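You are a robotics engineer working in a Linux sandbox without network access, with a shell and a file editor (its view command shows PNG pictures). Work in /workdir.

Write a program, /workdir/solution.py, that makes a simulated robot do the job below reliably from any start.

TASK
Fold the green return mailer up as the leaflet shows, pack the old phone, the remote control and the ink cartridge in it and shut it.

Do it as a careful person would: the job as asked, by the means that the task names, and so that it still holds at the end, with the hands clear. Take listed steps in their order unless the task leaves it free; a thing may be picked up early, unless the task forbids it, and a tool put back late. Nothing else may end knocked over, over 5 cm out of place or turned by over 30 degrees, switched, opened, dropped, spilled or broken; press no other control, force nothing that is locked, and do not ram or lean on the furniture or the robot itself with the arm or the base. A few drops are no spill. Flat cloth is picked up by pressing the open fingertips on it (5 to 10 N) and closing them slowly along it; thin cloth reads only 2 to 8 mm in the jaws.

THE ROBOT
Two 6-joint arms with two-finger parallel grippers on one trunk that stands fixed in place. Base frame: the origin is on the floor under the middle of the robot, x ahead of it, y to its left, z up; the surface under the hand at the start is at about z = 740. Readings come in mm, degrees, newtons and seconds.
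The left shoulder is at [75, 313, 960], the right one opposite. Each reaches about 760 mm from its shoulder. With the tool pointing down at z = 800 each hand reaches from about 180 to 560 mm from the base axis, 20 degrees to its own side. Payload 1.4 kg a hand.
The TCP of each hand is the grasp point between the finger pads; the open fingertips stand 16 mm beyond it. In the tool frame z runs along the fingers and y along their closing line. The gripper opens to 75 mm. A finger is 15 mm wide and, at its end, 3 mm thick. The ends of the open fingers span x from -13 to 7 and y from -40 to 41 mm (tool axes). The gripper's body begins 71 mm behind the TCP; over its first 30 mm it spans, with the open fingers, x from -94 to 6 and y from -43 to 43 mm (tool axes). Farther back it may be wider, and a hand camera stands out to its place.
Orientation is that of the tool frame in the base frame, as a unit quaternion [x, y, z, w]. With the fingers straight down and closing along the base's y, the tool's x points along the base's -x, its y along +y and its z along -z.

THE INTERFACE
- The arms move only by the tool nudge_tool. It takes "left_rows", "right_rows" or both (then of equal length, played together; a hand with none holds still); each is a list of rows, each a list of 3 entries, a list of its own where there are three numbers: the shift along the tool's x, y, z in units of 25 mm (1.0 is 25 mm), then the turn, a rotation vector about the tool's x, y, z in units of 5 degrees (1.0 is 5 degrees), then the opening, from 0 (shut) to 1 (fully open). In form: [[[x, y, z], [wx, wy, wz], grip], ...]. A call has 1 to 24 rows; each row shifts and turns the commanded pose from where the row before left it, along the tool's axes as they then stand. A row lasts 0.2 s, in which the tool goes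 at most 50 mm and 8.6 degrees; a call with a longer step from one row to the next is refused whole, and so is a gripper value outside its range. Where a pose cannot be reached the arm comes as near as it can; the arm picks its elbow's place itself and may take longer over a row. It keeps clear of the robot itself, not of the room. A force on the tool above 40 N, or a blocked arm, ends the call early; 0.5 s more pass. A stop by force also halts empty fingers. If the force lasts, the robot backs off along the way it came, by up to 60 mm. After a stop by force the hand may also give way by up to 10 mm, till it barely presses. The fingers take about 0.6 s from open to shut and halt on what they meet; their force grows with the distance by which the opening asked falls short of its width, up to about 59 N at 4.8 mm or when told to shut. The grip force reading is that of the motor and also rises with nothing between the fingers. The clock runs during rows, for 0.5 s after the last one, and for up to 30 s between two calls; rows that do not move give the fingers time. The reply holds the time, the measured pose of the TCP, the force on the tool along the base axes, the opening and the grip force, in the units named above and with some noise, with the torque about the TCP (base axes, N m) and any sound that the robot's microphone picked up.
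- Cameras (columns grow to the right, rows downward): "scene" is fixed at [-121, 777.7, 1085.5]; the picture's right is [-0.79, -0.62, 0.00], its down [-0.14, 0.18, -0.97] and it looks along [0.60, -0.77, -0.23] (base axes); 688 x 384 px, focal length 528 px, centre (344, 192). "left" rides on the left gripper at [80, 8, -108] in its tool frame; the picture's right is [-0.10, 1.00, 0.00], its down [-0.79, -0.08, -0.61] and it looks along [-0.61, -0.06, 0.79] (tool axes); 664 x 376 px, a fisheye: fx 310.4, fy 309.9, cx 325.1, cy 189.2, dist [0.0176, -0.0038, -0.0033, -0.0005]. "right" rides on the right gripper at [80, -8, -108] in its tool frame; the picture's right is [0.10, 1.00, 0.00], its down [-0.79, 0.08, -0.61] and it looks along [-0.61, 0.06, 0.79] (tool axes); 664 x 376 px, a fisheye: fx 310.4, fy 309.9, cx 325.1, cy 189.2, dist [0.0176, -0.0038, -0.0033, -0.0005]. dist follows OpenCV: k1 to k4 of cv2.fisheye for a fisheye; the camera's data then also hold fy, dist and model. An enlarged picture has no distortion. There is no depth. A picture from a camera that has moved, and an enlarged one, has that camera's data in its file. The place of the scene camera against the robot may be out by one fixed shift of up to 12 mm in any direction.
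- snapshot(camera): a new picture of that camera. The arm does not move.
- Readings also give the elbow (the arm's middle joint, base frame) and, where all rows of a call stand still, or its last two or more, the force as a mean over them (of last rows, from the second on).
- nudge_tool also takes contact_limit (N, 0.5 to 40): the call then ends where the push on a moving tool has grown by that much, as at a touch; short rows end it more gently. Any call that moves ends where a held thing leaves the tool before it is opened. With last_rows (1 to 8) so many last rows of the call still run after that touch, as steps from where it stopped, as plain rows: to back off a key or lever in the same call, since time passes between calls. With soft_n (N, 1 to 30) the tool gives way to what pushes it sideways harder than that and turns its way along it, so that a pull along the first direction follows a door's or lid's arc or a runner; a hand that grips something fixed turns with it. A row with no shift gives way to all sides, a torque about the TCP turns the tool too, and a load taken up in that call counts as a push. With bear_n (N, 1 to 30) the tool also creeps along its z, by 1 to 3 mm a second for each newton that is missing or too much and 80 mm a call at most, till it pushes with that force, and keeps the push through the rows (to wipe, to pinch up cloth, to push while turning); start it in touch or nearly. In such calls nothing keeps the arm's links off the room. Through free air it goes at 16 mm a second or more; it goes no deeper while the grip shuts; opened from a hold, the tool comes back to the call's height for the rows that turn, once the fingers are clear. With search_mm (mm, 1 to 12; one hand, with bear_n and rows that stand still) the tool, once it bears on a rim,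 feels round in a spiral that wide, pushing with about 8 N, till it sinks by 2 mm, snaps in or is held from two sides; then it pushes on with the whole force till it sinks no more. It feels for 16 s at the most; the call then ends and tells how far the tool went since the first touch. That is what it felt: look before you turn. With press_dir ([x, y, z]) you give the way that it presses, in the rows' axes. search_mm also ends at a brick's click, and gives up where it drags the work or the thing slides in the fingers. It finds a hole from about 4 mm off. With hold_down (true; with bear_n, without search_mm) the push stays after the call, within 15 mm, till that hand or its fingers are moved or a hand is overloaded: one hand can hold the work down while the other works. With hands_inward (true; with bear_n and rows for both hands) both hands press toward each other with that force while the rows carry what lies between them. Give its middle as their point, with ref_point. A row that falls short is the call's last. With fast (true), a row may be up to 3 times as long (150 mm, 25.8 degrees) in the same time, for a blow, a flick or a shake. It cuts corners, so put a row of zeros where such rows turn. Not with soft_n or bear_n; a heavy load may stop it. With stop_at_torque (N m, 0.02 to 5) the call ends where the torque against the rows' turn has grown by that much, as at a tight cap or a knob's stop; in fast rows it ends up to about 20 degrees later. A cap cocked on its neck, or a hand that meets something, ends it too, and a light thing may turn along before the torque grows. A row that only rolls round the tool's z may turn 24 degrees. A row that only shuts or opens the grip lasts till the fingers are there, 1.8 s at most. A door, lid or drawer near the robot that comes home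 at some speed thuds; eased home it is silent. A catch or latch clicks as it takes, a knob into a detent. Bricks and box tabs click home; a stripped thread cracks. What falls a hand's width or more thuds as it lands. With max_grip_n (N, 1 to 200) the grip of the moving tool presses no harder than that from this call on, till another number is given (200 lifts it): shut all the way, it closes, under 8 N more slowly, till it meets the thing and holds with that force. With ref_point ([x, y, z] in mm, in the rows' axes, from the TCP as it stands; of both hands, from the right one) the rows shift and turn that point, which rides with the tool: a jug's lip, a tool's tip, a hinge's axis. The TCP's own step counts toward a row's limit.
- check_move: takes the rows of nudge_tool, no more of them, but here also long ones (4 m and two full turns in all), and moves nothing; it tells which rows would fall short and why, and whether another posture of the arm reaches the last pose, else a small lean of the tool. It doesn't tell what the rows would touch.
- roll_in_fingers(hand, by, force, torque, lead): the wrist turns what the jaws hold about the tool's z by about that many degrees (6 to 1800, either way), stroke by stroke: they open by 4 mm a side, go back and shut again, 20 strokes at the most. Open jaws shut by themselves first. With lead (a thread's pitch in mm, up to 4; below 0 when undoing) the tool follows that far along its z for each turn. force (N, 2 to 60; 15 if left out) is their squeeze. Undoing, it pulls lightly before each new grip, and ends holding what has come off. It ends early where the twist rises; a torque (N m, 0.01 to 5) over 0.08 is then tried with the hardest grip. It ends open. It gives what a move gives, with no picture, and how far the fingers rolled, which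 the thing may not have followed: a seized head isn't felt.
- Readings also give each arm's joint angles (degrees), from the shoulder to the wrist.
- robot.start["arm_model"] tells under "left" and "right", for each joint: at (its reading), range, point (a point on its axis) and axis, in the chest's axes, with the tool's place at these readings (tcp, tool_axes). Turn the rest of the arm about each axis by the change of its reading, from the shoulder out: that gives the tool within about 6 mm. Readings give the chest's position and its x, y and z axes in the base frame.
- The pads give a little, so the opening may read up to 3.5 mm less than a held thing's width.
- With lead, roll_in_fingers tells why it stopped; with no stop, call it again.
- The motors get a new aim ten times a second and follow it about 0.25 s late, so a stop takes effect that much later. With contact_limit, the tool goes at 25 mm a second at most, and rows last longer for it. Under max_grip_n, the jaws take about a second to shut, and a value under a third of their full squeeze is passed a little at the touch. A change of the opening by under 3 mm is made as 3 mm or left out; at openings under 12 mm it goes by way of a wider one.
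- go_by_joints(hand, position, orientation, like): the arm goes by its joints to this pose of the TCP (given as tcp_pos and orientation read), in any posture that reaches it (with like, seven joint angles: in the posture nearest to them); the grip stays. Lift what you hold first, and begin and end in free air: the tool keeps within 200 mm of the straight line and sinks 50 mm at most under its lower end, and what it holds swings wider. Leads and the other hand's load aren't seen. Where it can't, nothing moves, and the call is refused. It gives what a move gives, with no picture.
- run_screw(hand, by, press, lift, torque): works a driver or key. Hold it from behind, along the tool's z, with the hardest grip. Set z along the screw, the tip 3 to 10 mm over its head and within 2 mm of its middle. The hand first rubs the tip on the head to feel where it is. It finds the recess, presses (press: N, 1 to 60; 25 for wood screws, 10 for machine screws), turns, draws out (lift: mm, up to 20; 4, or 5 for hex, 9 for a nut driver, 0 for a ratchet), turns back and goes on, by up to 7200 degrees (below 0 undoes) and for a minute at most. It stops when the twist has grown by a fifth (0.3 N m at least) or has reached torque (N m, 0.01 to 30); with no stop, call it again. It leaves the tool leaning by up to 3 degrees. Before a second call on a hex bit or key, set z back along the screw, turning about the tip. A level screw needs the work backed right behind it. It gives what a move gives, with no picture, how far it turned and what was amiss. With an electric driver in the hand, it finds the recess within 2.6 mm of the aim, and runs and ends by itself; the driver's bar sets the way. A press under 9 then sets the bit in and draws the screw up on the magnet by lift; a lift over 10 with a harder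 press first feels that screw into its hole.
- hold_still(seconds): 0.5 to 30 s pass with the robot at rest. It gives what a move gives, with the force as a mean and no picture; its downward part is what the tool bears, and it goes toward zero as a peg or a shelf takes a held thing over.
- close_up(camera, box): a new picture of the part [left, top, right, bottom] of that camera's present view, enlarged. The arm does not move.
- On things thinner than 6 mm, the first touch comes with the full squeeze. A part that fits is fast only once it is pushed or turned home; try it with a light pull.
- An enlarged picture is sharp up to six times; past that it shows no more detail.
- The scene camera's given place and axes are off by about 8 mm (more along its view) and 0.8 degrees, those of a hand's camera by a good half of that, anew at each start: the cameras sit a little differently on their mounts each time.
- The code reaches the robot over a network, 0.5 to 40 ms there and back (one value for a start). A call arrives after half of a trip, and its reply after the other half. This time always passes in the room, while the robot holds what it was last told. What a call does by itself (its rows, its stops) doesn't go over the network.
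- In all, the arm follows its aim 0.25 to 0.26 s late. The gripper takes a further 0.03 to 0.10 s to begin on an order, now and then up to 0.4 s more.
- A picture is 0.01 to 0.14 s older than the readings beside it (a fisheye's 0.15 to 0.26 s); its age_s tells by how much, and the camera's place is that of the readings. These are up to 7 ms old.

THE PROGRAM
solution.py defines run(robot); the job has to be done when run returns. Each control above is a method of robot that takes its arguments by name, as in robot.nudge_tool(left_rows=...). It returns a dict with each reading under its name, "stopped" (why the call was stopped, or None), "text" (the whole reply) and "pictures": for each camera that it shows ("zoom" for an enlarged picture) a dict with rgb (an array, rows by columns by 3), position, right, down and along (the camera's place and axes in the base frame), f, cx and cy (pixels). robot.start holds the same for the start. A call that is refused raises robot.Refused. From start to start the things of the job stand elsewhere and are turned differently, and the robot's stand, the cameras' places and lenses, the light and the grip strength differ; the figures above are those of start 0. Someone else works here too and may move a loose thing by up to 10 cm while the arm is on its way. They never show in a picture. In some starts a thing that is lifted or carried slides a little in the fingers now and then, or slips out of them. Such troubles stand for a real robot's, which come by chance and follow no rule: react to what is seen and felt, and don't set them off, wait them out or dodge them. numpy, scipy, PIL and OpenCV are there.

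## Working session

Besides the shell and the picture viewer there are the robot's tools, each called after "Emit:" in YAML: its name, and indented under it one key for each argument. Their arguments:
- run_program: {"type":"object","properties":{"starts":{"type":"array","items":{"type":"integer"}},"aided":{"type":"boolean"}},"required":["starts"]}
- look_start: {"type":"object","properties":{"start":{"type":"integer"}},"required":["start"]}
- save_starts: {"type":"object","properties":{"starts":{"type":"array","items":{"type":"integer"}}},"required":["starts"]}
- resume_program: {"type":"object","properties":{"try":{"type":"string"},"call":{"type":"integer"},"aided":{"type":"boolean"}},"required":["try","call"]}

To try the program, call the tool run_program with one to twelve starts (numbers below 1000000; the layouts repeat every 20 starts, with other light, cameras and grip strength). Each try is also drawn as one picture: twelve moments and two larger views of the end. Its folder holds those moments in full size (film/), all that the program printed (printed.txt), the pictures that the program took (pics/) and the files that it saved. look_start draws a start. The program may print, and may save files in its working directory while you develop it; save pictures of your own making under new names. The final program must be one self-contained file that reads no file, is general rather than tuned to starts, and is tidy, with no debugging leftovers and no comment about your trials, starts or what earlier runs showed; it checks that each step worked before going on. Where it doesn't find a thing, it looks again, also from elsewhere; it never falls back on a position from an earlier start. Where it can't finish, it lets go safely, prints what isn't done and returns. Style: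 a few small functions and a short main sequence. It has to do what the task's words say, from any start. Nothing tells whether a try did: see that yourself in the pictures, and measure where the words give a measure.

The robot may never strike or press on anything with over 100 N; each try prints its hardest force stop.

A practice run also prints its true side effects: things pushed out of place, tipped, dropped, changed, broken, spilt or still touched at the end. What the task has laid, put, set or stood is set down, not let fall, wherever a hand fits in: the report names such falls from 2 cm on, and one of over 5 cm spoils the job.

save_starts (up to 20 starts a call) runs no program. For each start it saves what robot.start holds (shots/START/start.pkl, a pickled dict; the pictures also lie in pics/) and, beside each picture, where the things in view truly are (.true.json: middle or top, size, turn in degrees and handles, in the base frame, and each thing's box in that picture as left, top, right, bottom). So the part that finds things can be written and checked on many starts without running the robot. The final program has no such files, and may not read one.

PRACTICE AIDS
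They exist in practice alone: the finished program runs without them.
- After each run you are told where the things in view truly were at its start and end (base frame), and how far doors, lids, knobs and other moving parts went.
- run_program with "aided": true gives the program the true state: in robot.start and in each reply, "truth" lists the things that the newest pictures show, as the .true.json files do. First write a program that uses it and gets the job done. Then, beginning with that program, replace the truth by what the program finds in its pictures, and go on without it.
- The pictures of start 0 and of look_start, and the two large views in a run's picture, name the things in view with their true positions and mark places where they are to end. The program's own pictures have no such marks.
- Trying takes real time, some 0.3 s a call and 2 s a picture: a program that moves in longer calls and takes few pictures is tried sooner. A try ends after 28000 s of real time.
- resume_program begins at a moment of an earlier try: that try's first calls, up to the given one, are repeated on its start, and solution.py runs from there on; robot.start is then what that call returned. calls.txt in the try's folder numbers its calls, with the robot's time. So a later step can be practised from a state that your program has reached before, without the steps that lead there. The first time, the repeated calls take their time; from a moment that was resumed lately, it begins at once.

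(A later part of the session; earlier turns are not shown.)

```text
start 235: the program ran to its end; ended at 1498 s after 1571 calls; force stops 0; side effects: none; picture: runs/116_start235/film.png
truly, at the start (base frame, mm): green return mailer middle [414.0, -30.0, 741.0], turned -116.0 degrees; old phone middle [620.0, -393.0, 748.0], turned -48.0 degrees; green return mailer inside top [418.0, -32.0, 743.0], turned -116.0 degrees; remote control middle [630.0, 152.0, 748.0], turned 88.0 degrees; ink cartridge middle [626.0, 258.0, 748.0], turned 100.0 degrees; green return mailer right wall top middle [337.0, -187.0, 741.0], turned to 0.0 degrees (shut 90.0, open 0.0); green return mailer right inner wall middle [319.0, -222.0, 741.0], turned to 0.0 degrees (shut 90.0, open 0.0); green return mailer right outer wall middle [355.0, -151.0, 741.0], turned to -0.0 degrees (shut 90.0, open 0.0); green return mailer right back ear middle [443.0, -179.0, 741.0], turned to 0.0 degrees (shut 90.0, open 0.0); green return mailer right front ear middle [279.0, -97.0, 741.0], turned to -0.0 degrees (shut 90.0, open 0.0); green return mailer right lid wing middle [529.0, -214.0, 741.0], turned to 0.0 degrees (shut 90.0, open 0.0); green return mailer back wall middle [498.0, -72.0, 741.0], turned to -0.0 degrees (shut 90.0, open 0.0); green return mailer front wall middle [331.0, 11.0, 741.0], turned to -0.0 degrees (shut 90.0, open 0.0); green return mailer lid middle [580.0, -112.0, 741.0], turned to -0.0 degrees (shut 90.0, open 0.0); green return mailer left back ear middle [550.0, 37.0, 741.0], turned to 0.0 degrees (shut 90.0, open 0.0); green return mailer left outer wall middle [474.0, 91.0, 741.0], turned to -0.0 degrees (shut 90.0, open 0.0)
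truly, at the end (base frame, mm): green return mailer left wall top middle [368.0, 66.0, 814.0], turned to 91.6 degrees (shut 90.0, open 0.0); green return mailer right wall top middle [375.0, -124.0, 815.0], turned to 89.1 degrees (shut 90.0, open 0.0); green return mailer left outer wall middle [368.0, 69.0, 778.0], turned to 89.6 degrees (shut 90.0, open 0.0); green return mailer right outer wall middle [375.0, -128.0, 778.0], turned to 89.6 degrees (shut 90.0, open 0.0); green return mailer left lid wing middle [370.0, 57.0, 785.0], turned to 92.6 degrees (shut 90.0, open 0.0); green return mailer left inner wall middle [368.0, 62.0, 778.0], turned to 87.8 degrees (shut 90.0, open 0.0); green return mailer right inner wall middle [375.0, -120.0, 779.0], turned to 90.3 degrees (shut 90.0, open 0.0); green return mailer lid middle [372.0, -29.0, 812.0], turned to 91.4 degrees (shut 90.0, open 0.0); green return mailer front wall middle [314.0, -31.0, 778.0], turned to 89.3 degrees (shut 90.0, open 0.0)
truly, parts that move: green return mailer right wall top turns from 90 (shut) to 0 (open) degrees: 0 at the start, -0.5 to 90.9 on the way, 89.1 at the end; green return mailer right inner wall turns from 90 (shut) to 0 (open) degrees: 0 at the start, -0.1 to 138.5 on the way, 90.3 at the end; green return mailer right outer wall turns from 90 (shut) to 0 (open) degrees: -0 at the start, -0.1 to 90.4 on the way, 89.6 at the end; green return mailer right back ear turns from 90 (shut) to 0 (open) degrees: 0 at the start, -0.1 to 152.8 on the way, 89.5 at the end; green return mailer right front ear turns from 90 (shut) to 0 (open) degrees: -0 at the start, -5.6 to 150.2 on the way, 89.5 at the end; green return mailer right lid wing turns from 90 (shut) to 0 (open) degrees: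 0 at the start, 0 to 159.8 on the way, 95.4 at the end; green return mailer back wall turns from 90 (shut) to 0 (open) degrees: -0 at the start, -0.1 to 91.1 on the way, 91 at the end; green return mailer front wall turns from 90 (shut) to 0 (open) degrees: -0 at the start, -0 to 137.8 on the way, 89.3 at the end

start 236: the program ran to its end; ended at 1438 s after 1514 calls; force stops 0; side effects: none; picture: runs/116_start236/film.png
truly, at the start (base frame, mm): green return mailer middle [374.0, -157.0, 741.0], turned -74.0 degrees; old phone middle [514.0, -398.0, 748.0], turned 128.0 degrees; green return mailer inside top [378.0, -155.0, 743.0], turned -74.0 degrees; remote control middle [582.0, 76.0, 748.0], turned 66.0 degrees; ink cartridge middle [478.0, 102.0, 748.0], turned -3.0 degrees; green return mailer right front ear middle [318.0, -297.0, 741.0], turned to -0.0 degrees (shut 90.0, open 0.0); green return mailer front wall middle [285.0, -181.0, 741.0], turned to -0.0 degrees (shut 90.0, open 0.0); green return mailer right outer wall middle [411.0, -287.0, 741.0], turned to -0.0 degrees (shut 90.0, open 0.0); green return mailer right wall top middle [421.0, -325.0, 741.0], turned to 0.0 degrees (shut 90.0, open 0.0); green return mailer right inner wall middle [432.0, -363.0, 741.0], turned to 0.0 degrees (shut 90.0, open 0.0); green return mailer right back ear middle [495.0, -248.0, 741.0], turned to 0.0 degrees (shut 90.0, open 0.0); green return mailer left front ear middle [254.0, -65.0, 741.0], turned to -0.0 degrees (shut 90.0, open 0.0); green return mailer back wall middle [464.0, -132.0, 741.0], turned to -0.0 degrees (shut 90.0, open 0.0); green return mailer left outer wall middle [338.0, -27.0, 741.0], turned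 to -0.0 degrees (shut 90.0, open 0.0); green return mailer left wall top middle [328.0, 12.0, 741.0], turned to 0.0 degrees (shut 90.0, open 0.0); green return mailer left back ear middle [430.0, -16.0, 741.0], turned to 0.0 degrees (shut 90.0, open 0.0)
truly, at the end (base frame, mm): green return mailer left wall top middle [352.0, 1.0, 815.0], turned to 88.7 degrees (shut 90.0, open 0.0); green return mailer right wall top middle [362.0, -189.0, 814.0], turned to 91.1 degrees (shut 90.0, open 0.0); green return mailer left outer wall middle [352.0, 5.0, 778.0], turned to 89.6 degrees (shut 90.0, open 0.0); green return mailer left lid wing middle [354.0, -8.0, 785.0], turned to 92.7 degrees (shut 90.0, open 0.0); green return mailer left inner wall middle [352.0, -3.0, 779.0], turned to 90.7 degrees (shut 90.0, open 0.0); green return mailer right outer wall middle [363.0, -192.0, 778.0], turned to 89.6 degrees (shut 90.0, open 0.0); green return mailer right lid wing middle [364.0, -179.0, 785.0], turned to 92.6 degrees (shut 90.0, open 0.0); green return mailer right inner wall middle [362.0, -185.0, 778.0], turned to 88.3 degrees (shut 90.0, open 0.0); green return mailer lid middle [357.0, -94.0, 812.0], turned to 91.4 degrees (shut 90.0, open 0.0); green return mailer front wall middle [300.0, -97.0, 778.0], turned to 89.3 degrees (shut 90.0, open 0.0); bottle cap middle [578.0, 372.0, 734.0], turned -94.0 degrees
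truly, parts that move: green return mailer right front ear turns from 90 (shut) to 0 (open) degrees: -0 at the start, -7.7 to 150.5 on the way, 89.5 at the end; green return mailer front wall turns from 90 (shut) to 0 (open) degrees: -0 at the start, -0 to 138.9 on the way, 89.3 at the end; green return mailer right outer wall turns from 90 (shut) to 0 (open) degrees: -0 at the start, -0.1 to 90.4 on the way, 89.6 at the end; green return mailer right wall top turns from 90 (shut) to 0 (open) degrees: 0 at the start, -0.6 to 94.2 on the way, 91.1 at the end; green return mailer right inner wall turns from 90 (shut) to 0 (open) degrees: 0 at the start, -0.1 to 136.2 on the way, 88.3 at the end; green return mailer right back ear turns from 90 (shut) to 0 (open) degrees: 0 at the start, 0 to 153.3 on the way, 89.5 at the end; green return mailer left front ear turns from 90 (shut) to 0 (open) degrees: -0 at the start, -7.7 to 150.4 on the way, 89.5 at the end; green return mailer back wall turns from 90 (shut) to 0 (open) degrees: -0 at the start, -0.1 to 91.1 on the way, 91 at the end

start 237: the program ran to its end; ended at 1468 s after 1575 calls; force stops 2, the hardest at 40 N; side effects: none; picture: runs/116_start237/film.png
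truly, at the start (base frame, mm): green return mailer middle [305.0, 78.0, 741.0], turned -102.0 degrees; old phone middle [526.0, -250.0, 748.0], turned 83.0 degrees; green return mailer inside top [309.0, 77.0, 743.0], turned -102.0 degrees; remote control middle [490.0, 285.0, 748.0], turned 169.0 degrees; ink cartridge middle [583.0, 250.0, 748.0], turned 71.0 degrees; green return mailer right outer wall middle [276.0, -54.0, 741.0], turned to -0.0 degrees (shut 90.0, open 0.0); green return mailer right wall top middle [267.0, -92.0, 741.0], turned to 0.0 degrees (shut 90.0, open 0.0); green return mailer right front ear middle [190.0, -19.0, 741.0], turned to -0.0 degrees (shut 90.0, open 0.0); green return mailer right inner wall middle [259.0, -131.0, 741.0], turned to 0.0 degrees (shut 90.0, open 0.0); green return mailer right back ear middle [369.0, -59.0, 741.0], turned to 0.0 degrees (shut 90.0, open 0.0); green return mailer front wall middle [215.0, 98.0, 741.0], turned to -0.0 degrees (shut 90.0, open 0.0); green return mailer back wall middle [396.0, 58.0, 741.0], turned to -0.0 degrees (shut 90.0, open 0.0); green return mailer right lid wing middle [460.0, -73.0, 741.0], turned to 0.0 degrees (shut 90.0, open 0.0); green return mailer lid middle [485.0, 38.0, 741.0], turned to -0.0 degrees (shut 90.0, open 0.0); green return mailer left front ear middle [242.0, 215.0, 741.0], turned to -0.0 degrees (shut 90.0, open 0.0); green return mailer left outer wall middle [334.0, 210.0, 741.0], turned to -0.0 degrees (shut 90.0, open 0.0)
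truly, at the end (base frame, mm): green return mailer left wall top middle [349.0, 57.0, 814.0], turned to 91.4 degrees (shut 90.0, open 0.0); green return mailer right wall top middle [365.0, -132.0, 814.0], turned to 92.3 degrees (shut 90.0, open 0.0); green return mailer left outer wall middle [348.0, 61.0, 778.0], turned to 89.6 degrees (shut 90.0, open 0.0); green return mailer right outer wall middle [365.0, -136.0, 778.0], turned to 89.6 degrees (shut 90.0, open 0.0); green return mailer left inner wall middle [349.0, 54.0, 778.0], turned to 88.0 degrees (shut 90.0, open 0.0); green return mailer right lid wing middle [366.0, -122.0, 785.0], turned to 93.1 degrees (shut 90.0, open 0.0); green return mailer right inner wall middle [364.0, -129.0, 778.0], turned to 87.2 degrees (shut 90.0, open 0.0); green return mailer lid middle [357.0, -37.0, 812.0], turned to 91.4 degrees (shut 90.0, open 0.0); green return mailer front wall middle [300.0, -42.0, 778.0], turned to 89.3 degrees (shut 90.0, open 0.0); green return mailer back wall middle [412.0, -33.0, 778.0], turned to 91.0 degrees (shut 90.0, open 0.0)
truly, parts that move: green return mailer right outer wall turns from 90 (shut) to 0 (open) degrees: -0 at the start, -0.1 to 90.4 on the way, 89.6 at the end; green return mailer right wall top turns from 90 (shut) to 0 (open) degrees: 0 at the start, -0.5 to 94.2 on the way, 92.3 at the end; green return mailer right front ear turns from 90 (shut) to 0 (open) degrees: -0 at the start, -7.5 to 150.3 on the way, 89.5 at the end; green return mailer right inner wall turns from 90 (shut) to 0 (open) degrees: 0 at the start, -0.1 to 139.7 on the way, 87.2 at the end; green return mailer right back ear turns from 90 (shut) to 0 (open) degrees: 0 at the start, -0.1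 to 157.5 on the way, 89.5 at the end; green return mailer front wall turns from 90 (shut) to 0 (open) degrees: -0 at the start, -0 to 138.8 on the way, 89.3 at the end; green return mailer back wall turns from 90 (shut) to 0 (open) degrees: -0 at the start, -0.1 to 91.1 on the way, 91 at the end; green return mailer right lid wing turns from 90 (shut) to 0 (open) degrees: 0 at the start, 0 to 156.1 on the way, 93.1 at the end

start 239: the program ran to its end; ended at 1438 s after 1507 calls; force stops 1, the hardest at 40 N; side effects: none; picture: runs/116_start239/film.png
truly, at the start (base frame, mm): green return mailer middle [309.0, 106.0, 741.0], turned -114.0 degrees; old phone middle [610.0, -220.0, 748.0], turned 175.0 degrees; green return mailer inside top [312.0, 105.0, 743.0], turned -114.0 degrees; remote control middle [559.0, 303.0, 748.0], turned -148.0 degrees; ink cartridge middle [720.0, 293.0, 748.0], turned 167.0 degrees; green return mailer left wall top middle [380.0, 266.0, 741.0], turned to 0.0 degrees (shut 90.0, open 0.0); green return mailer left inner wall middle [396.0, 302.0, 741.0], turned to 0.0 degrees (shut 90.0, open 0.0); green return mailer left outer wall middle [364.0, 230.0, 741.0], turned to -0.0 degrees (shut 90.0, open 0.0); green return mailer left front ear middle [274.0, 254.0, 741.0], turned to -0.0 degrees (shut 90.0, open 0.0); green return mailer left back ear middle [441.0, 179.0, 741.0], turned to 0.0 degrees (shut 90.0, open 0.0); green return mailer right wall top middle [237.0, -53.0, 741.0], turned to 0.0 degrees (shut 90.0, open 0.0); green return mailer right outer wall middle [253.0, -17.0, 741.0], turned to -0.0 degrees (shut 90.0, open 0.0); green return mailer right inner wall middle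 [221.0, -89.0, 741.0], turned to 0.0 degrees (shut 90.0, open 0.0); green return mailer right back ear middle [343.0, -41.0, 741.0], turned to 0.0 degrees (shut 90.0, open 0.0); green return mailer right front ear middle [176.0, 34.0, 741.0], turned to -0.0 degrees (shut 90.0, open 0.0); green return mailer left lid wing middle [523.0, 135.0, 741.0], turned to 0.0 degrees (shut 90.0, open 0.0)
truly, at the end (base frame, mm): green return mailer left wall top middle [351.0, 59.0, 814.0], turned to 91.0 degrees (shut 90.0, open 0.0); green return mailer right wall top middle [369.0, -130.0, 814.0], turned to 92.5 degrees (shut 90.0, open 0.0); green return mailer left outer wall middle [351.0, 63.0, 778.0], turned to 89.6 degrees (shut 90.0, open 0.0); green return mailer left lid wing middle [354.0, 51.0, 785.0], turned to 91.7 degrees (shut 90.0, open 0.0); green return mailer left inner wall middle [351.0, 56.0, 778.0], turned to 88.4 degrees (shut 90.0, open 0.0); green return mailer right outer wall middle [369.0, -133.0, 778.0], turned to 89.6 degrees (shut 90.0, open 0.0); green return mailer right lid wing middle [370.0, -120.0, 785.0], turned to 93.3 degrees (shut 90.0, open 0.0); green return mailer right inner wall middle [369.0, -126.0, 778.0], turned to 87.0 degrees (shut 90.0, open 0.0); green return mailer lid middle [360.0, -35.0, 812.0], turned to 91.4 degrees (shut 90.0, open 0.0); green return mailer front wall middle [303.0, -41.0, 778.0], turned to 89.3 degrees (shut 90.0, open 0.0)
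truly, parts that move: green return mailer left wall top turns from 90 (shut) to 0 (open) degrees: 0 at the start, -0.5 to 94.2 on the way, 91 at the end; green return mailer left inner wall turns from 90 (shut) to 0 (open) degrees: 0 at the start, -0.1 to 135.4 on the way, 88.4 at the end; green return mailer left outer wall turns from 90 (shut) to 0 (open) degrees: -0 at the start, -0.1 to 90.4 on the way, 89.6 at the end; green return mailer left front ear turns from 90 (shut) to 0 (open) degrees: -0 at the start, -7.9 to 150.8 on the way, 89.5 at the end; green return mailer left back ear turns from 90 (shut) to 0 (open) degrees: 0 at the start, 0 to 153.8 on the way, 89.5 at the end; green return mailer right wall top turns from 90 (shut) to 0 (open) degrees: 0 at the start, -0.5 to 94.2 on the way, 92.5 at the end; green return mailer right outer wall turns from 90 (shut) to 0 (open) degrees: -0 at the start, -0.1 to 90.4 on the way, 89.6 at the end; green return mailer right inner wall turns from 90 (shut) to 0 (open) degrees: 0 at the start, -0.1 to 140.3 on the way, 87 at the end

start 244: the program ran to its end; ended at 1483 s after 1526 calls; force stops 0; side effects: none; picture: runs/116_start244/film.png
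truly, at the start (base frame, mm): green return mailer middle [380.0, -180.0, 741.0], turned -65.0 degrees; old phone middle [570.0, -357.0, 748.0], turned -164.0 degrees; green return mailer inside top [384.0, -178.0, 743.0], turned -65.0 degrees; remote control middle [659.0, 109.0, 748.0], turned -158.0 degrees; ink cartridge middle [497.0, 125.0, 748.0], turned -62.0 degrees; green return mailer front wall middle [296.0, -219.0, 741.0], turned to -0.0 degrees (shut 90.0, open 0.0); green return mailer right front ear middle [347.0, -327.0, 741.0], turned to -0.0 degrees (shut 90.0, open 0.0); green return mailer right outer wall middle [437.0, -302.0, 741.0], turned to -0.0 degrees (shut 90.0, open 0.0); green return mailer left front ear middle [247.0, -109.0, 741.0], turned to -0.0 degrees (shut 90.0, open 0.0); green return mailer right wall top middle [454.0, -339.0, 741.0], turned to 0.0 degrees (shut 90.0, open 0.0); green return mailer back wall middle [465.0, -141.0, 741.0], turned to -0.0 degrees (shut 90.0, open 0.0); green return mailer left outer wall middle [324.0, -57.0, 741.0], turned to -0.0 degrees (shut 90.0, open 0.0); green return mailer right inner wall middle [470.0, -374.0, 741.0], turned to 0.0 degrees (shut 90.0, open 0.0); green return mailer right back ear middle [514.0, -251.0, 741.0], turned to 0.0 degrees (shut 90.0, open 0.0); bottle cap middle [578.0, 422.0, 734.0], turned -94.0 degrees; green return mailer left wall top middle [307.0, -21.0, 741.0], turned to 0.0 degrees (shut 90.0, open 0.0)
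truly, at the end (base frame, mm): green return mailer left wall top middle [361.0, 36.0, 814.0], turned to 92.5 degrees (shut 90.0, open 0.0); green return mailer right wall top middle [374.0, -154.0, 814.0], turned to 91.8 degrees (shut 90.0, open 0.0); green return mailer left outer wall middle [361.0, 40.0, 778.0], turned to 89.6 degrees (shut 90.0, open 0.0); green return mailer left lid wing middle [364.0, 27.0, 785.0], turned to 93.2 degrees (shut 90.0, open 0.0); green return mailer right outer wall middle [374.0, -157.0, 778.0], turned to 89.6 degrees (shut 90.0, open 0.0); green return mailer left inner wall middle [361.0, 33.0, 778.0], turned to 86.9 degrees (shut 90.0, open 0.0); green return mailer right lid wing middle [375.0, -144.0, 785.0], turned to 92.8 degrees (shut 90.0, open 0.0); green return mailer right inner wall middle [374.0, -150.0, 778.0], turned to 87.6 degrees (shut 90.0, open 0.0); green return mailer lid middle [368.0, -59.0, 812.0], turned to 91.4 degrees (shut 90.0, open 0.0); green return mailer front wall middle [311.0, -62.0, 778.0], turned to 89.3 degrees (shut 90.0, open 0.0); bottle cap middle [578.0, 422.0, 734.0], turned -94.0 degrees
truly, parts that move: green return mailer front wall turns from 90 (shut) to 0 (open) degrees: -0 at the start, -0 to 138.4 on the way, 89.3 at the end; green return mailer right front ear turns from 90 (shut) to 0 (open) degrees: -0 at the start, -6.8 to 150.1 on the way, 89.5 at the end; green return mailer right outer wall turns from 90 (shut) to 0 (open) degrees: -0 at the start, -0.1 to 90.4 on the way, 89.6 at the end; green return mailer left front ear turns from 90 (shut) to 0 (open) degrees: -0 at the start, -6.8 to 150.7 on the way, 89.5 at the end; green return mailer right wall top turns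 from 90 (shut) to 0 (open) degrees: 0 at the start, -0.5 to 94.8 on the way, 91.8 at the end; green return mailer back wall turns from 90 (shut) to 0 (open) degrees: -0 at the start, -0.1 to 91.1 on the way, 91 at the end; green return mailer left outer wall turns from 90 (shut) to 0 (open) degrees: -0 at the start, -0.1 to 90.4 on the way, 89.6 at the end; green return mailer right inner wall turns from 90 (shut) to 0 (open) degrees: 0 at the start, -0.1 to 135.9 on the way, 87.6 at the end

start 248: the program ran to its end; ended at 1381 s after 1490 calls; force stops 0; side effects: none; picture: runs/116_start248/film.png
truly, at the start (base frame, mm): green return mailer middle [300.0, -52.0, 741.0], turned -96.0 degrees; old phone middle [430.0, -414.0, 748.0], turned -105.0 degrees; green return mailer inside top [304.0, -53.0, 743.0], turned -96.0 degrees; remote control middle [564.0, 163.0, 748.0], turned -142.0 degrees; ink cartridge middle [450.0, 211.0, 748.0], turned -149.0 degrees; green return mailer right outer wall middle [286.0, -187.0, 741.0], turned to -0.0 degrees (shut 90.0, open 0.0); green return mailer right wall top middle [281.0, -226.0, 741.0], turned to 0.0 degrees (shut 90.0, open 0.0); green return mailer right back ear middle [378.0, -182.0, 741.0], turned to 0.0 degrees (shut 90.0, open 0.0); green return mailer right front ear middle [196.0, -162.0, 741.0], turned to -0.0 degrees (shut 90.0, open 0.0); green return mailer right inner wall middle [277.0, -265.0, 741.0], turned to 0.0 degrees (shut 90.0, open 0.0); green return mailer back wall middle [393.0, -62.0, 741.0], turned to -0.0 degrees (shut 90.0, open 0.0); green return mailer front wall middle [208.0, -43.0, 741.0], turned to -0.0 degrees (shut 90.0, open 0.0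); green return mailer right lid wing middle [471.0, -185.0, 741.0], turned to 0.0 degrees (shut 90.0, open 0.0); green return mailer lid middle [483.0, -72.0, 741.0], turned to -0.0 degrees (shut 90.0, open 0.0); green return mailer left outer wall middle [314.0, 82.0, 741.0], turned to -0.0 degrees (shut 90.0, open 0.0); green return mailer left back ear middle [404.0, 57.0, 741.0], turned to 0.0 degrees (shut 90.0, open 0.0)
truly, at the end (base frame, mm): green return mailer left wall top middle [366.0, 35.0, 815.0], turned to 89.0 degrees (shut 90.0, open 0.0); green return mailer right wall top middle [372.0, -156.0, 814.0], turned to 91.3 degrees (shut 90.0, open 0.0); green return mailer left outer wall middle [366.0, 38.0, 778.0], turned to 89.6 degrees (shut 90.0, open 0.0); green return mailer right outer wall middle [372.0, -159.0, 778.0], turned to 89.6 degrees (shut 90.0, open 0.0); green return mailer left lid wing middle [368.0, 25.0, 785.0], turned to 92.7 degrees (shut 90.0, open 0.0); green return mailer left inner wall middle [366.0, 31.0, 779.0], turned to 90.4 degrees (shut 90.0, open 0.0); green return mailer right lid wing middle [373.0, -146.0, 785.0], turned to 93.0 degrees (shut 90.0, open 0.0); green return mailer right inner wall middle [372.0, -152.0, 778.0], turned to 88.1 degrees (shut 90.0, open 0.0); green return mailer lid middle [369.0, -61.0, 812.0], turned to 91.4 degrees (shut 90.0, open 0.0); green return mailer front wall middle [312.0, -62.0, 778.0], turned to 89.3 degrees (shut 90.0, open 0.0); green return mailer back wall middle [425.0, -59.0, 778.0], turned to 91.0 degrees (shut 90.0, open 0.0); bottle cap middle [528.0, 422.0, 734.0], turned -94.0 degrees
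truly, parts that move: green return mailer right outer wall turns from 90 (shut) to 0 (open) degrees: -0 at the start, -0.1 to 90.4 on the way, 89.6 at the end; green return mailer right wall top turns from 90 (shut) to 0 (open) degrees: 0 at the start, -0.6 to 94.9 on the way, 91.3 at the end; green return mailer right back ear turns from 90 (shut) to 0 (open) degrees: 0 at the start, 0 to 153.5 on the way, 89.5 at the end; green return mailer right front ear turns from 90 (shut) to 0 (open) degrees: -0 at the start, -6.8 to 150.7 on the way, 89.5 at the end; green return mailer right inner wall turns from 90 (shut) to 0 (open) degrees: 0 at the start, -0.1 to 135.9 on the way, 88.1 at the end; green return mailer back wall turns from 90 (shut) to 0 (open) degrees: -0 at the start, -0.1 to 91.1 on the way, 91 at the end; green return mailer front wall turns from 90 (shut) to 0 (open) degrees: -0 at the start, -0 to 138.4 on the way, 89.3 at the end; green return mailer right lid wing turns from 90 (shut) to 0 (open) degrees: 0 at the start, 0 to 155.7 on the way, 93 at the end

start 234: the program ran to its end; ended at 1450 s after 1555 calls; force stops 0; side effects: none; picture: runs/116_start234/film.png
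truly, at the start (base frame, mm): green return mailer middle [347.0, -88.0, 741.0], turned -109.0 degrees; old phone middle [657.0, -249.0, 748.0], turned -16.0 degrees; green return mailer inside top [351.0, -89.0, 743.0], turned -109.0 degrees; remote control middle [639.0, 39.0, 748.0], turned 158.0 degrees; ink cartridge middle [544.0, 209.0, 748.0], turned 110.0 degrees; green return mailer right outer wall middle [302.0, -215.0, 741.0], turned to -0.0 degrees (shut 90.0, open 0.0); green return mailer right back ear middle [394.0, -232.0, 741.0], turned to 0.0 degrees (shut 90.0, open 0.0); green return mailer right wall top middle [289.0, -253.0, 741.0], turned to 0.0 degrees (shut 90.0, open 0.0); green return mailer right inner wall middle [276.0, -290.0, 741.0], turned to 0.0 degrees (shut 90.0, open 0.0); green return mailer left front ear middle [301.0, 56.0, 741.0], turned to -0.0 degrees (shut 90.0, open 0.0); green return mailer right front ear middle [221.0, -170.0, 741.0], turned to -0.0 degrees (shut 90.0, open 0.0); green return mailer back wall middle [435.0, -119.0, 741.0], turned to -0.0 degrees (shut 90.0, open 0.0); green return mailer left wall top middle [406.0, 77.0, 741.0], turned to 0.0 degrees (shut 90.0, open 0.0); green return mailer left inner wall middle [419.0, 114.0, 741.0], turned to 0.0 degrees (shut 90.0, open 0.0); green return mailer left outer wall middle [392.0, 40.0, 741.0], turned to -0.0 degrees (shut 90.0, open 0.0); green return mailer right lid wing middle [483.0, -257.0, 741.0], turned to 0.0 degrees (shut 90.0, open 0.0)
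truly, at the end (base frame, mm): green return mailer left wall top middle [351.0, 34.0, 814.0], turned to 92.1 degrees (shut 90.0, open 0.0); green return mailer right wall top middle [358.0, -156.0, 814.0], turned to 91.7 degrees (shut 90.0, open 0.0); green return mailer left outer wall middle [350.0, 38.0, 778.0], turned to 89.6 degrees (shut 90.0, open 0.0); green return mailer right outer wall middle [358.0, -159.0, 778.0], turned to 89.6 degrees (shut 90.0, open 0.0); green return mailer left lid wing middle [353.0, 25.0, 785.0], turned to 91.8 degrees (shut 90.0, open 0.0); green return mailer left inner wall middle [351.0, 31.0, 778.0], turned to 87.4 degrees (shut 90.0, open 0.0); green return mailer right lid wing middle [359.0, -146.0, 785.0], turned to 92.8 degrees (shut 90.0, open 0.0); green return mailer right inner wall middle [358.0, -152.0, 778.0], turned to 87.8 degrees (shut 90.0, open 0.0); green return mailer lid middle [354.0, -61.0, 812.0], turned to 91.4 degrees (shut 90.0, open 0.0); green return mailer front wall middle [297.0, -63.0, 778.0], turned to 89.3 degrees (shut 90.0, open 0.0); bottle cap middle [578.0, 422.0, 734.0], turned -94.0 degrees
truly, parts that move: green return mailer right outer wall turns from 90 (shut) to 0 (open) degrees: -0 at the start, -0.1 to 90.3 on the way, 89.6 at the end; green return mailer right back ear turns from 90 (shut) to 0 (open) degrees: 0 at the start, -0.1 to 151.6 on the way, 89.5 at the end; green return mailer right wall top turns from 90 (shut) to 0 (open) degrees: 0 at the start, -1.8 to 94.9 on the way, 91.7 at the end; green return mailer right inner wall turns from 90 (shut) to 0 (open) degrees: 0 at the start, -0.1 to 133.7 on the way, 87.8 at the end; green return mailer left front ear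 turns from 90 (shut) to 0 (open) degrees: -0 at the start, -4.4 to 150.8 on the way, 89.5 at the end; green return mailer right front ear turns from 90 (shut) to 0 (open) degrees: -0 at the start, -4.4 to 150.4 on the way, 89.5 at the end; green return mailer back wall turns from 90 (shut) to 0 (open) degrees: -0 at the start, -0.1 to 91.1 on the way, 91 at the end; green return mailer left wall top turns from 90 (shut) to 0 (open) degrees: 0 at the start, -0.6 to 94.2 on the way, 92.1 at the end

start 251: the program ran to its end; ended at 1521 s after 1575 calls; force stops 1, the hardest at 40 N; side effects: none; picture: runs/116_start251/film.png
truly, at the start (base frame, mm): green return mailer middle [383.0, -56.0, 741.0], turned -125.0 degrees; old phone middle [651.0, -279.0, 748.0], turned -20.0 degrees; green return mailer inside top [386.0, -58.0, 743.0], turned -125.0 degrees; remote control middle [487.0, 238.0, 748.0], turned -98.0 degrees; ink cartridge middle [611.0, 208.0, 748.0], turned -76.0 degrees; green return mailer left front ear middle [378.0, 95.0, 741.0], turned to -0.0 degrees (shut 90.0, open 0.0); green return mailer right outer wall middle [305.0, -166.0, 741.0], turned to -0.0 degrees (shut 90.0, open 0.0); green return mailer right wall top middle [282.0, -198.0, 741.0], turned to 0.0 degrees (shut 90.0, open 0.0); green return mailer left wall top middle [484.0, 87.0, 741.0], turned to 0.0 degrees (shut 90.0, open 0.0); green return mailer left outer wall middle [461.0, 54.0, 741.0], turned to -0.0 degrees (shut 90.0, open 0.0); green return mailer left inner wall middle [507.0, 119.0, 741.0], turned to 0.0 degrees (shut 90.0, open 0.0); green return mailer right front ear middle [238.0, -101.0, 741.0], turned to -0.0 degrees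 (shut 90.0, open 0.0); green return mailer right inner wall middle [259.0, -230.0, 741.0], turned to 0.0 degrees (shut 90.0, open 0.0); green return mailer right back ear middle [388.0, -207.0, 741.0], turned to 0.0 degrees (shut 90.0, open 0.0); green return mailer front wall middle [307.0, -2.0, 741.0], turned to -0.0 degrees (shut 90.0, open 0.0); green return mailer back wall middle [459.0, -110.0, 741.0], turned to -0.0 degrees (shut 90.0, open 0.0)
truly, at the end (base frame, mm): green return mailer right wall top middle [371.0, -134.0, 814.0], turned to 91.6 degrees (shut 90.0, open 0.0); green return mailer left wall top middle [362.0, 56.0, 814.0], turned to 92.2 degrees (shut 90.0, open 0.0); green return mailer right outer wall middle [371.0, -137.0, 778.0], turned to 89.6 degrees (shut 90.0, open 0.0); green return mailer right lid wing middle [373.0, -124.0, 785.0], turned to 93.3 degrees (shut 90.0, open 0.0); green return mailer right inner wall middle [371.0, -130.0, 778.0], turned to 87.8 degrees (shut 90.0, open 0.0); green return mailer left outer wall middle [362.0, 59.0, 778.0], turned to 89.6 degrees (shut 90.0, open 0.0); green return mailer left inner wall middle [362.0, 52.0, 778.0], turned to 87.3 degrees (shut 90.0, open 0.0); green return mailer lid middle [367.0, -39.0, 812.0], turned to 91.4 degrees (shut 90.0, open 0.0); green return mailer front wall middle [310.0, -42.0, 778.0], turned to 89.3 degrees (shut 90.0, open 0.0)
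truly, parts that move: green return mailer left front ear turns from 90 (shut) to 0 (open) degrees: -0 at the start, -5.8 to 150.3 on the way, 89.5 at the end; green return mailer right outer wall turns from 90 (shut) to 0 (open) degrees: -0 at the start, -0.1 to 90.3 on the way, 89.6 at the end; green return mailer right wall top turns from 90 (shut) to 0 (open) degrees: 0 at the start, -0.6 to 94.8 on the way, 91.6 at the end; green return mailer left wall top turns from 90 (shut) to 0 (open) degrees: 0 at the start, -0.7 to 94.2 on the way, 92.2 at the end; green return mailer left outer wall turns from 90 (shut) to 0 (open) degrees: -0 at the start, -0.1 to 90.4 on the way, 89.6 at the end; green return mailer left inner wall turns from 90 (shut) to 0 (open) degrees: 0 at the start, 0 to 140.9 on the way, 87.3 at the end; green return mailer right front ear turns from 90 (shut) to 0 (open) degrees: -0 at the start, -5.8 to 150.6 on the way, 89.5 at the end; green return mailer right inner wall turns from 90 (shut) to 0 (open) degrees: 0 at the start, -0.1 to 134.8 on the way, 87.8 at the end

start 255: the program ran to its end; ended at 1407 s after 1483 calls; force stops 0; side effects: none; picture: runs/116_start255/film.png
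truly, at the start (base frame, mm): green return mailer middle [414.0, -30.0, 741.0], turned -116.0 degrees; old phone middle [620.0, -393.0, 748.0], turned -48.0 degrees; green return mailer inside top [418.0, -32.0, 743.0], turned -116.0 degrees; remote control middle [630.0, 152.0, 748.0], turned 88.0 degrees; ink cartridge middle [626.0, 258.0, 748.0], turned 100.0 degrees; green return mailer right outer wall middle [355.0, -151.0, 741.0], turned to -0.0 degrees (shut 90.0, open 0.0); green return mailer right wall top middle [337.0, -187.0, 741.0], turned to 0.0 degrees (shut 90.0, open 0.0); green return mailer right inner wall middle [319.0, -222.0, 741.0], turned to 0.0 degrees (shut 90.0, open 0.0); green return mailer right back ear middle [443.0, -179.0, 741.0], turned to 0.0 degrees (shut 90.0, open 0.0); green return mailer right front ear middle [279.0, -97.0, 741.0], turned to -0.0 degrees (shut 90.0, open 0.0); green return mailer left front ear middle [386.0, 118.0, 741.0], turned to -0.0 degrees (shut 90.0, open 0.0); green return mailer back wall middle [498.0, -72.0, 741.0], turned to -0.0 degrees (shut 90.0, open 0.0); green return mailer right lid wing middle [529.0, -214.0, 741.0], turned to 0.0 degrees (shut 90.0, open 0.0); green return mailer front wall middle [331.0, 11.0, 741.0], turned to -0.0 degrees (shut 90.0, open 0.0); green return mailer left outer wall middle [474.0, 91.0, 741.0], turned to -0.0 degrees (shut 90.0, open 0.0); green return mailer left wall top middle [492.0, 126.0, 741.0], turned to 0.0 degrees (shut 90.0, open 0.0)
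truly, at the end (base frame, mm): green return mailer left wall top middle [359.0, 61.0, 814.0], turned to 90.5 degrees (shut 90.0, open 0.0); green return mailer right wall top middle [374.0, -128.0, 815.0], turned to 89.0 degrees (shut 90.0, open 0.0); green return mailer left outer wall middle [358.0, 65.0, 778.0], turned to 89.6 degrees (shut 90.0, open 0.0); green return mailer right outer wall middle [374.0, -132.0, 778.0], turned to 89.6 degrees (shut 90.0, open 0.0); green return mailer left inner wall middle [359.0, 58.0, 779.0], turned to 88.9 degrees (shut 90.0, open 0.0); green return mailer right inner wall middle [374.0, -125.0, 779.0], turned to 90.4 degrees (shut 90.0, open 0.0); green return mailer lid middle [367.0, -34.0, 812.0], turned to 91.4 degrees (shut 90.0, open 0.0); green return mailer front wall middle [310.0, -38.0, 778.0], turned to 89.3 degrees (shut 90.0, open 0.0)
truly, parts that move: green return mailer right outer wall turns from 90 (shut) to 0 (open) degrees: -0 at the start, -0.1 to 90.4 on the way, 89.6 at the end; green return mailer right wall top turns from 90 (shut) to 0 (open) degrees: 0 at the start, -0.6 to 91 on the way, 89 at the end; green return mailer right inner wall turns from 90 (shut) to 0 (open) degrees: 0 at the start, -0.1 to 139.4 on the way, 90.4 at the end; green return mailer right back ear turns from 90 (shut) to 0 (open) degrees: 0 at the start, 0 to 154.3 on the way, 89.5 at the end; green return mailer right front ear turns from 90 (shut) to 0 (open) degrees: -0 at the start, -6 to 150.2 on the way, 89.5 at the end; green return mailer left front ear turns from 90 (shut) to 0 (open) degrees: -0 at the start, -6 to 150.1 on the way, 89.5 at the end; green return mailer back wall turns from 90 (shut) to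 0 (open) degrees: -0 at the start, -0.1 to 91.1 on the way, 91 at the end; green return mailer right lid wing turns from 90 (shut) to 0 (open) degrees: 0 at the start, 0 to 155.8 on the way, 93 at the end
```

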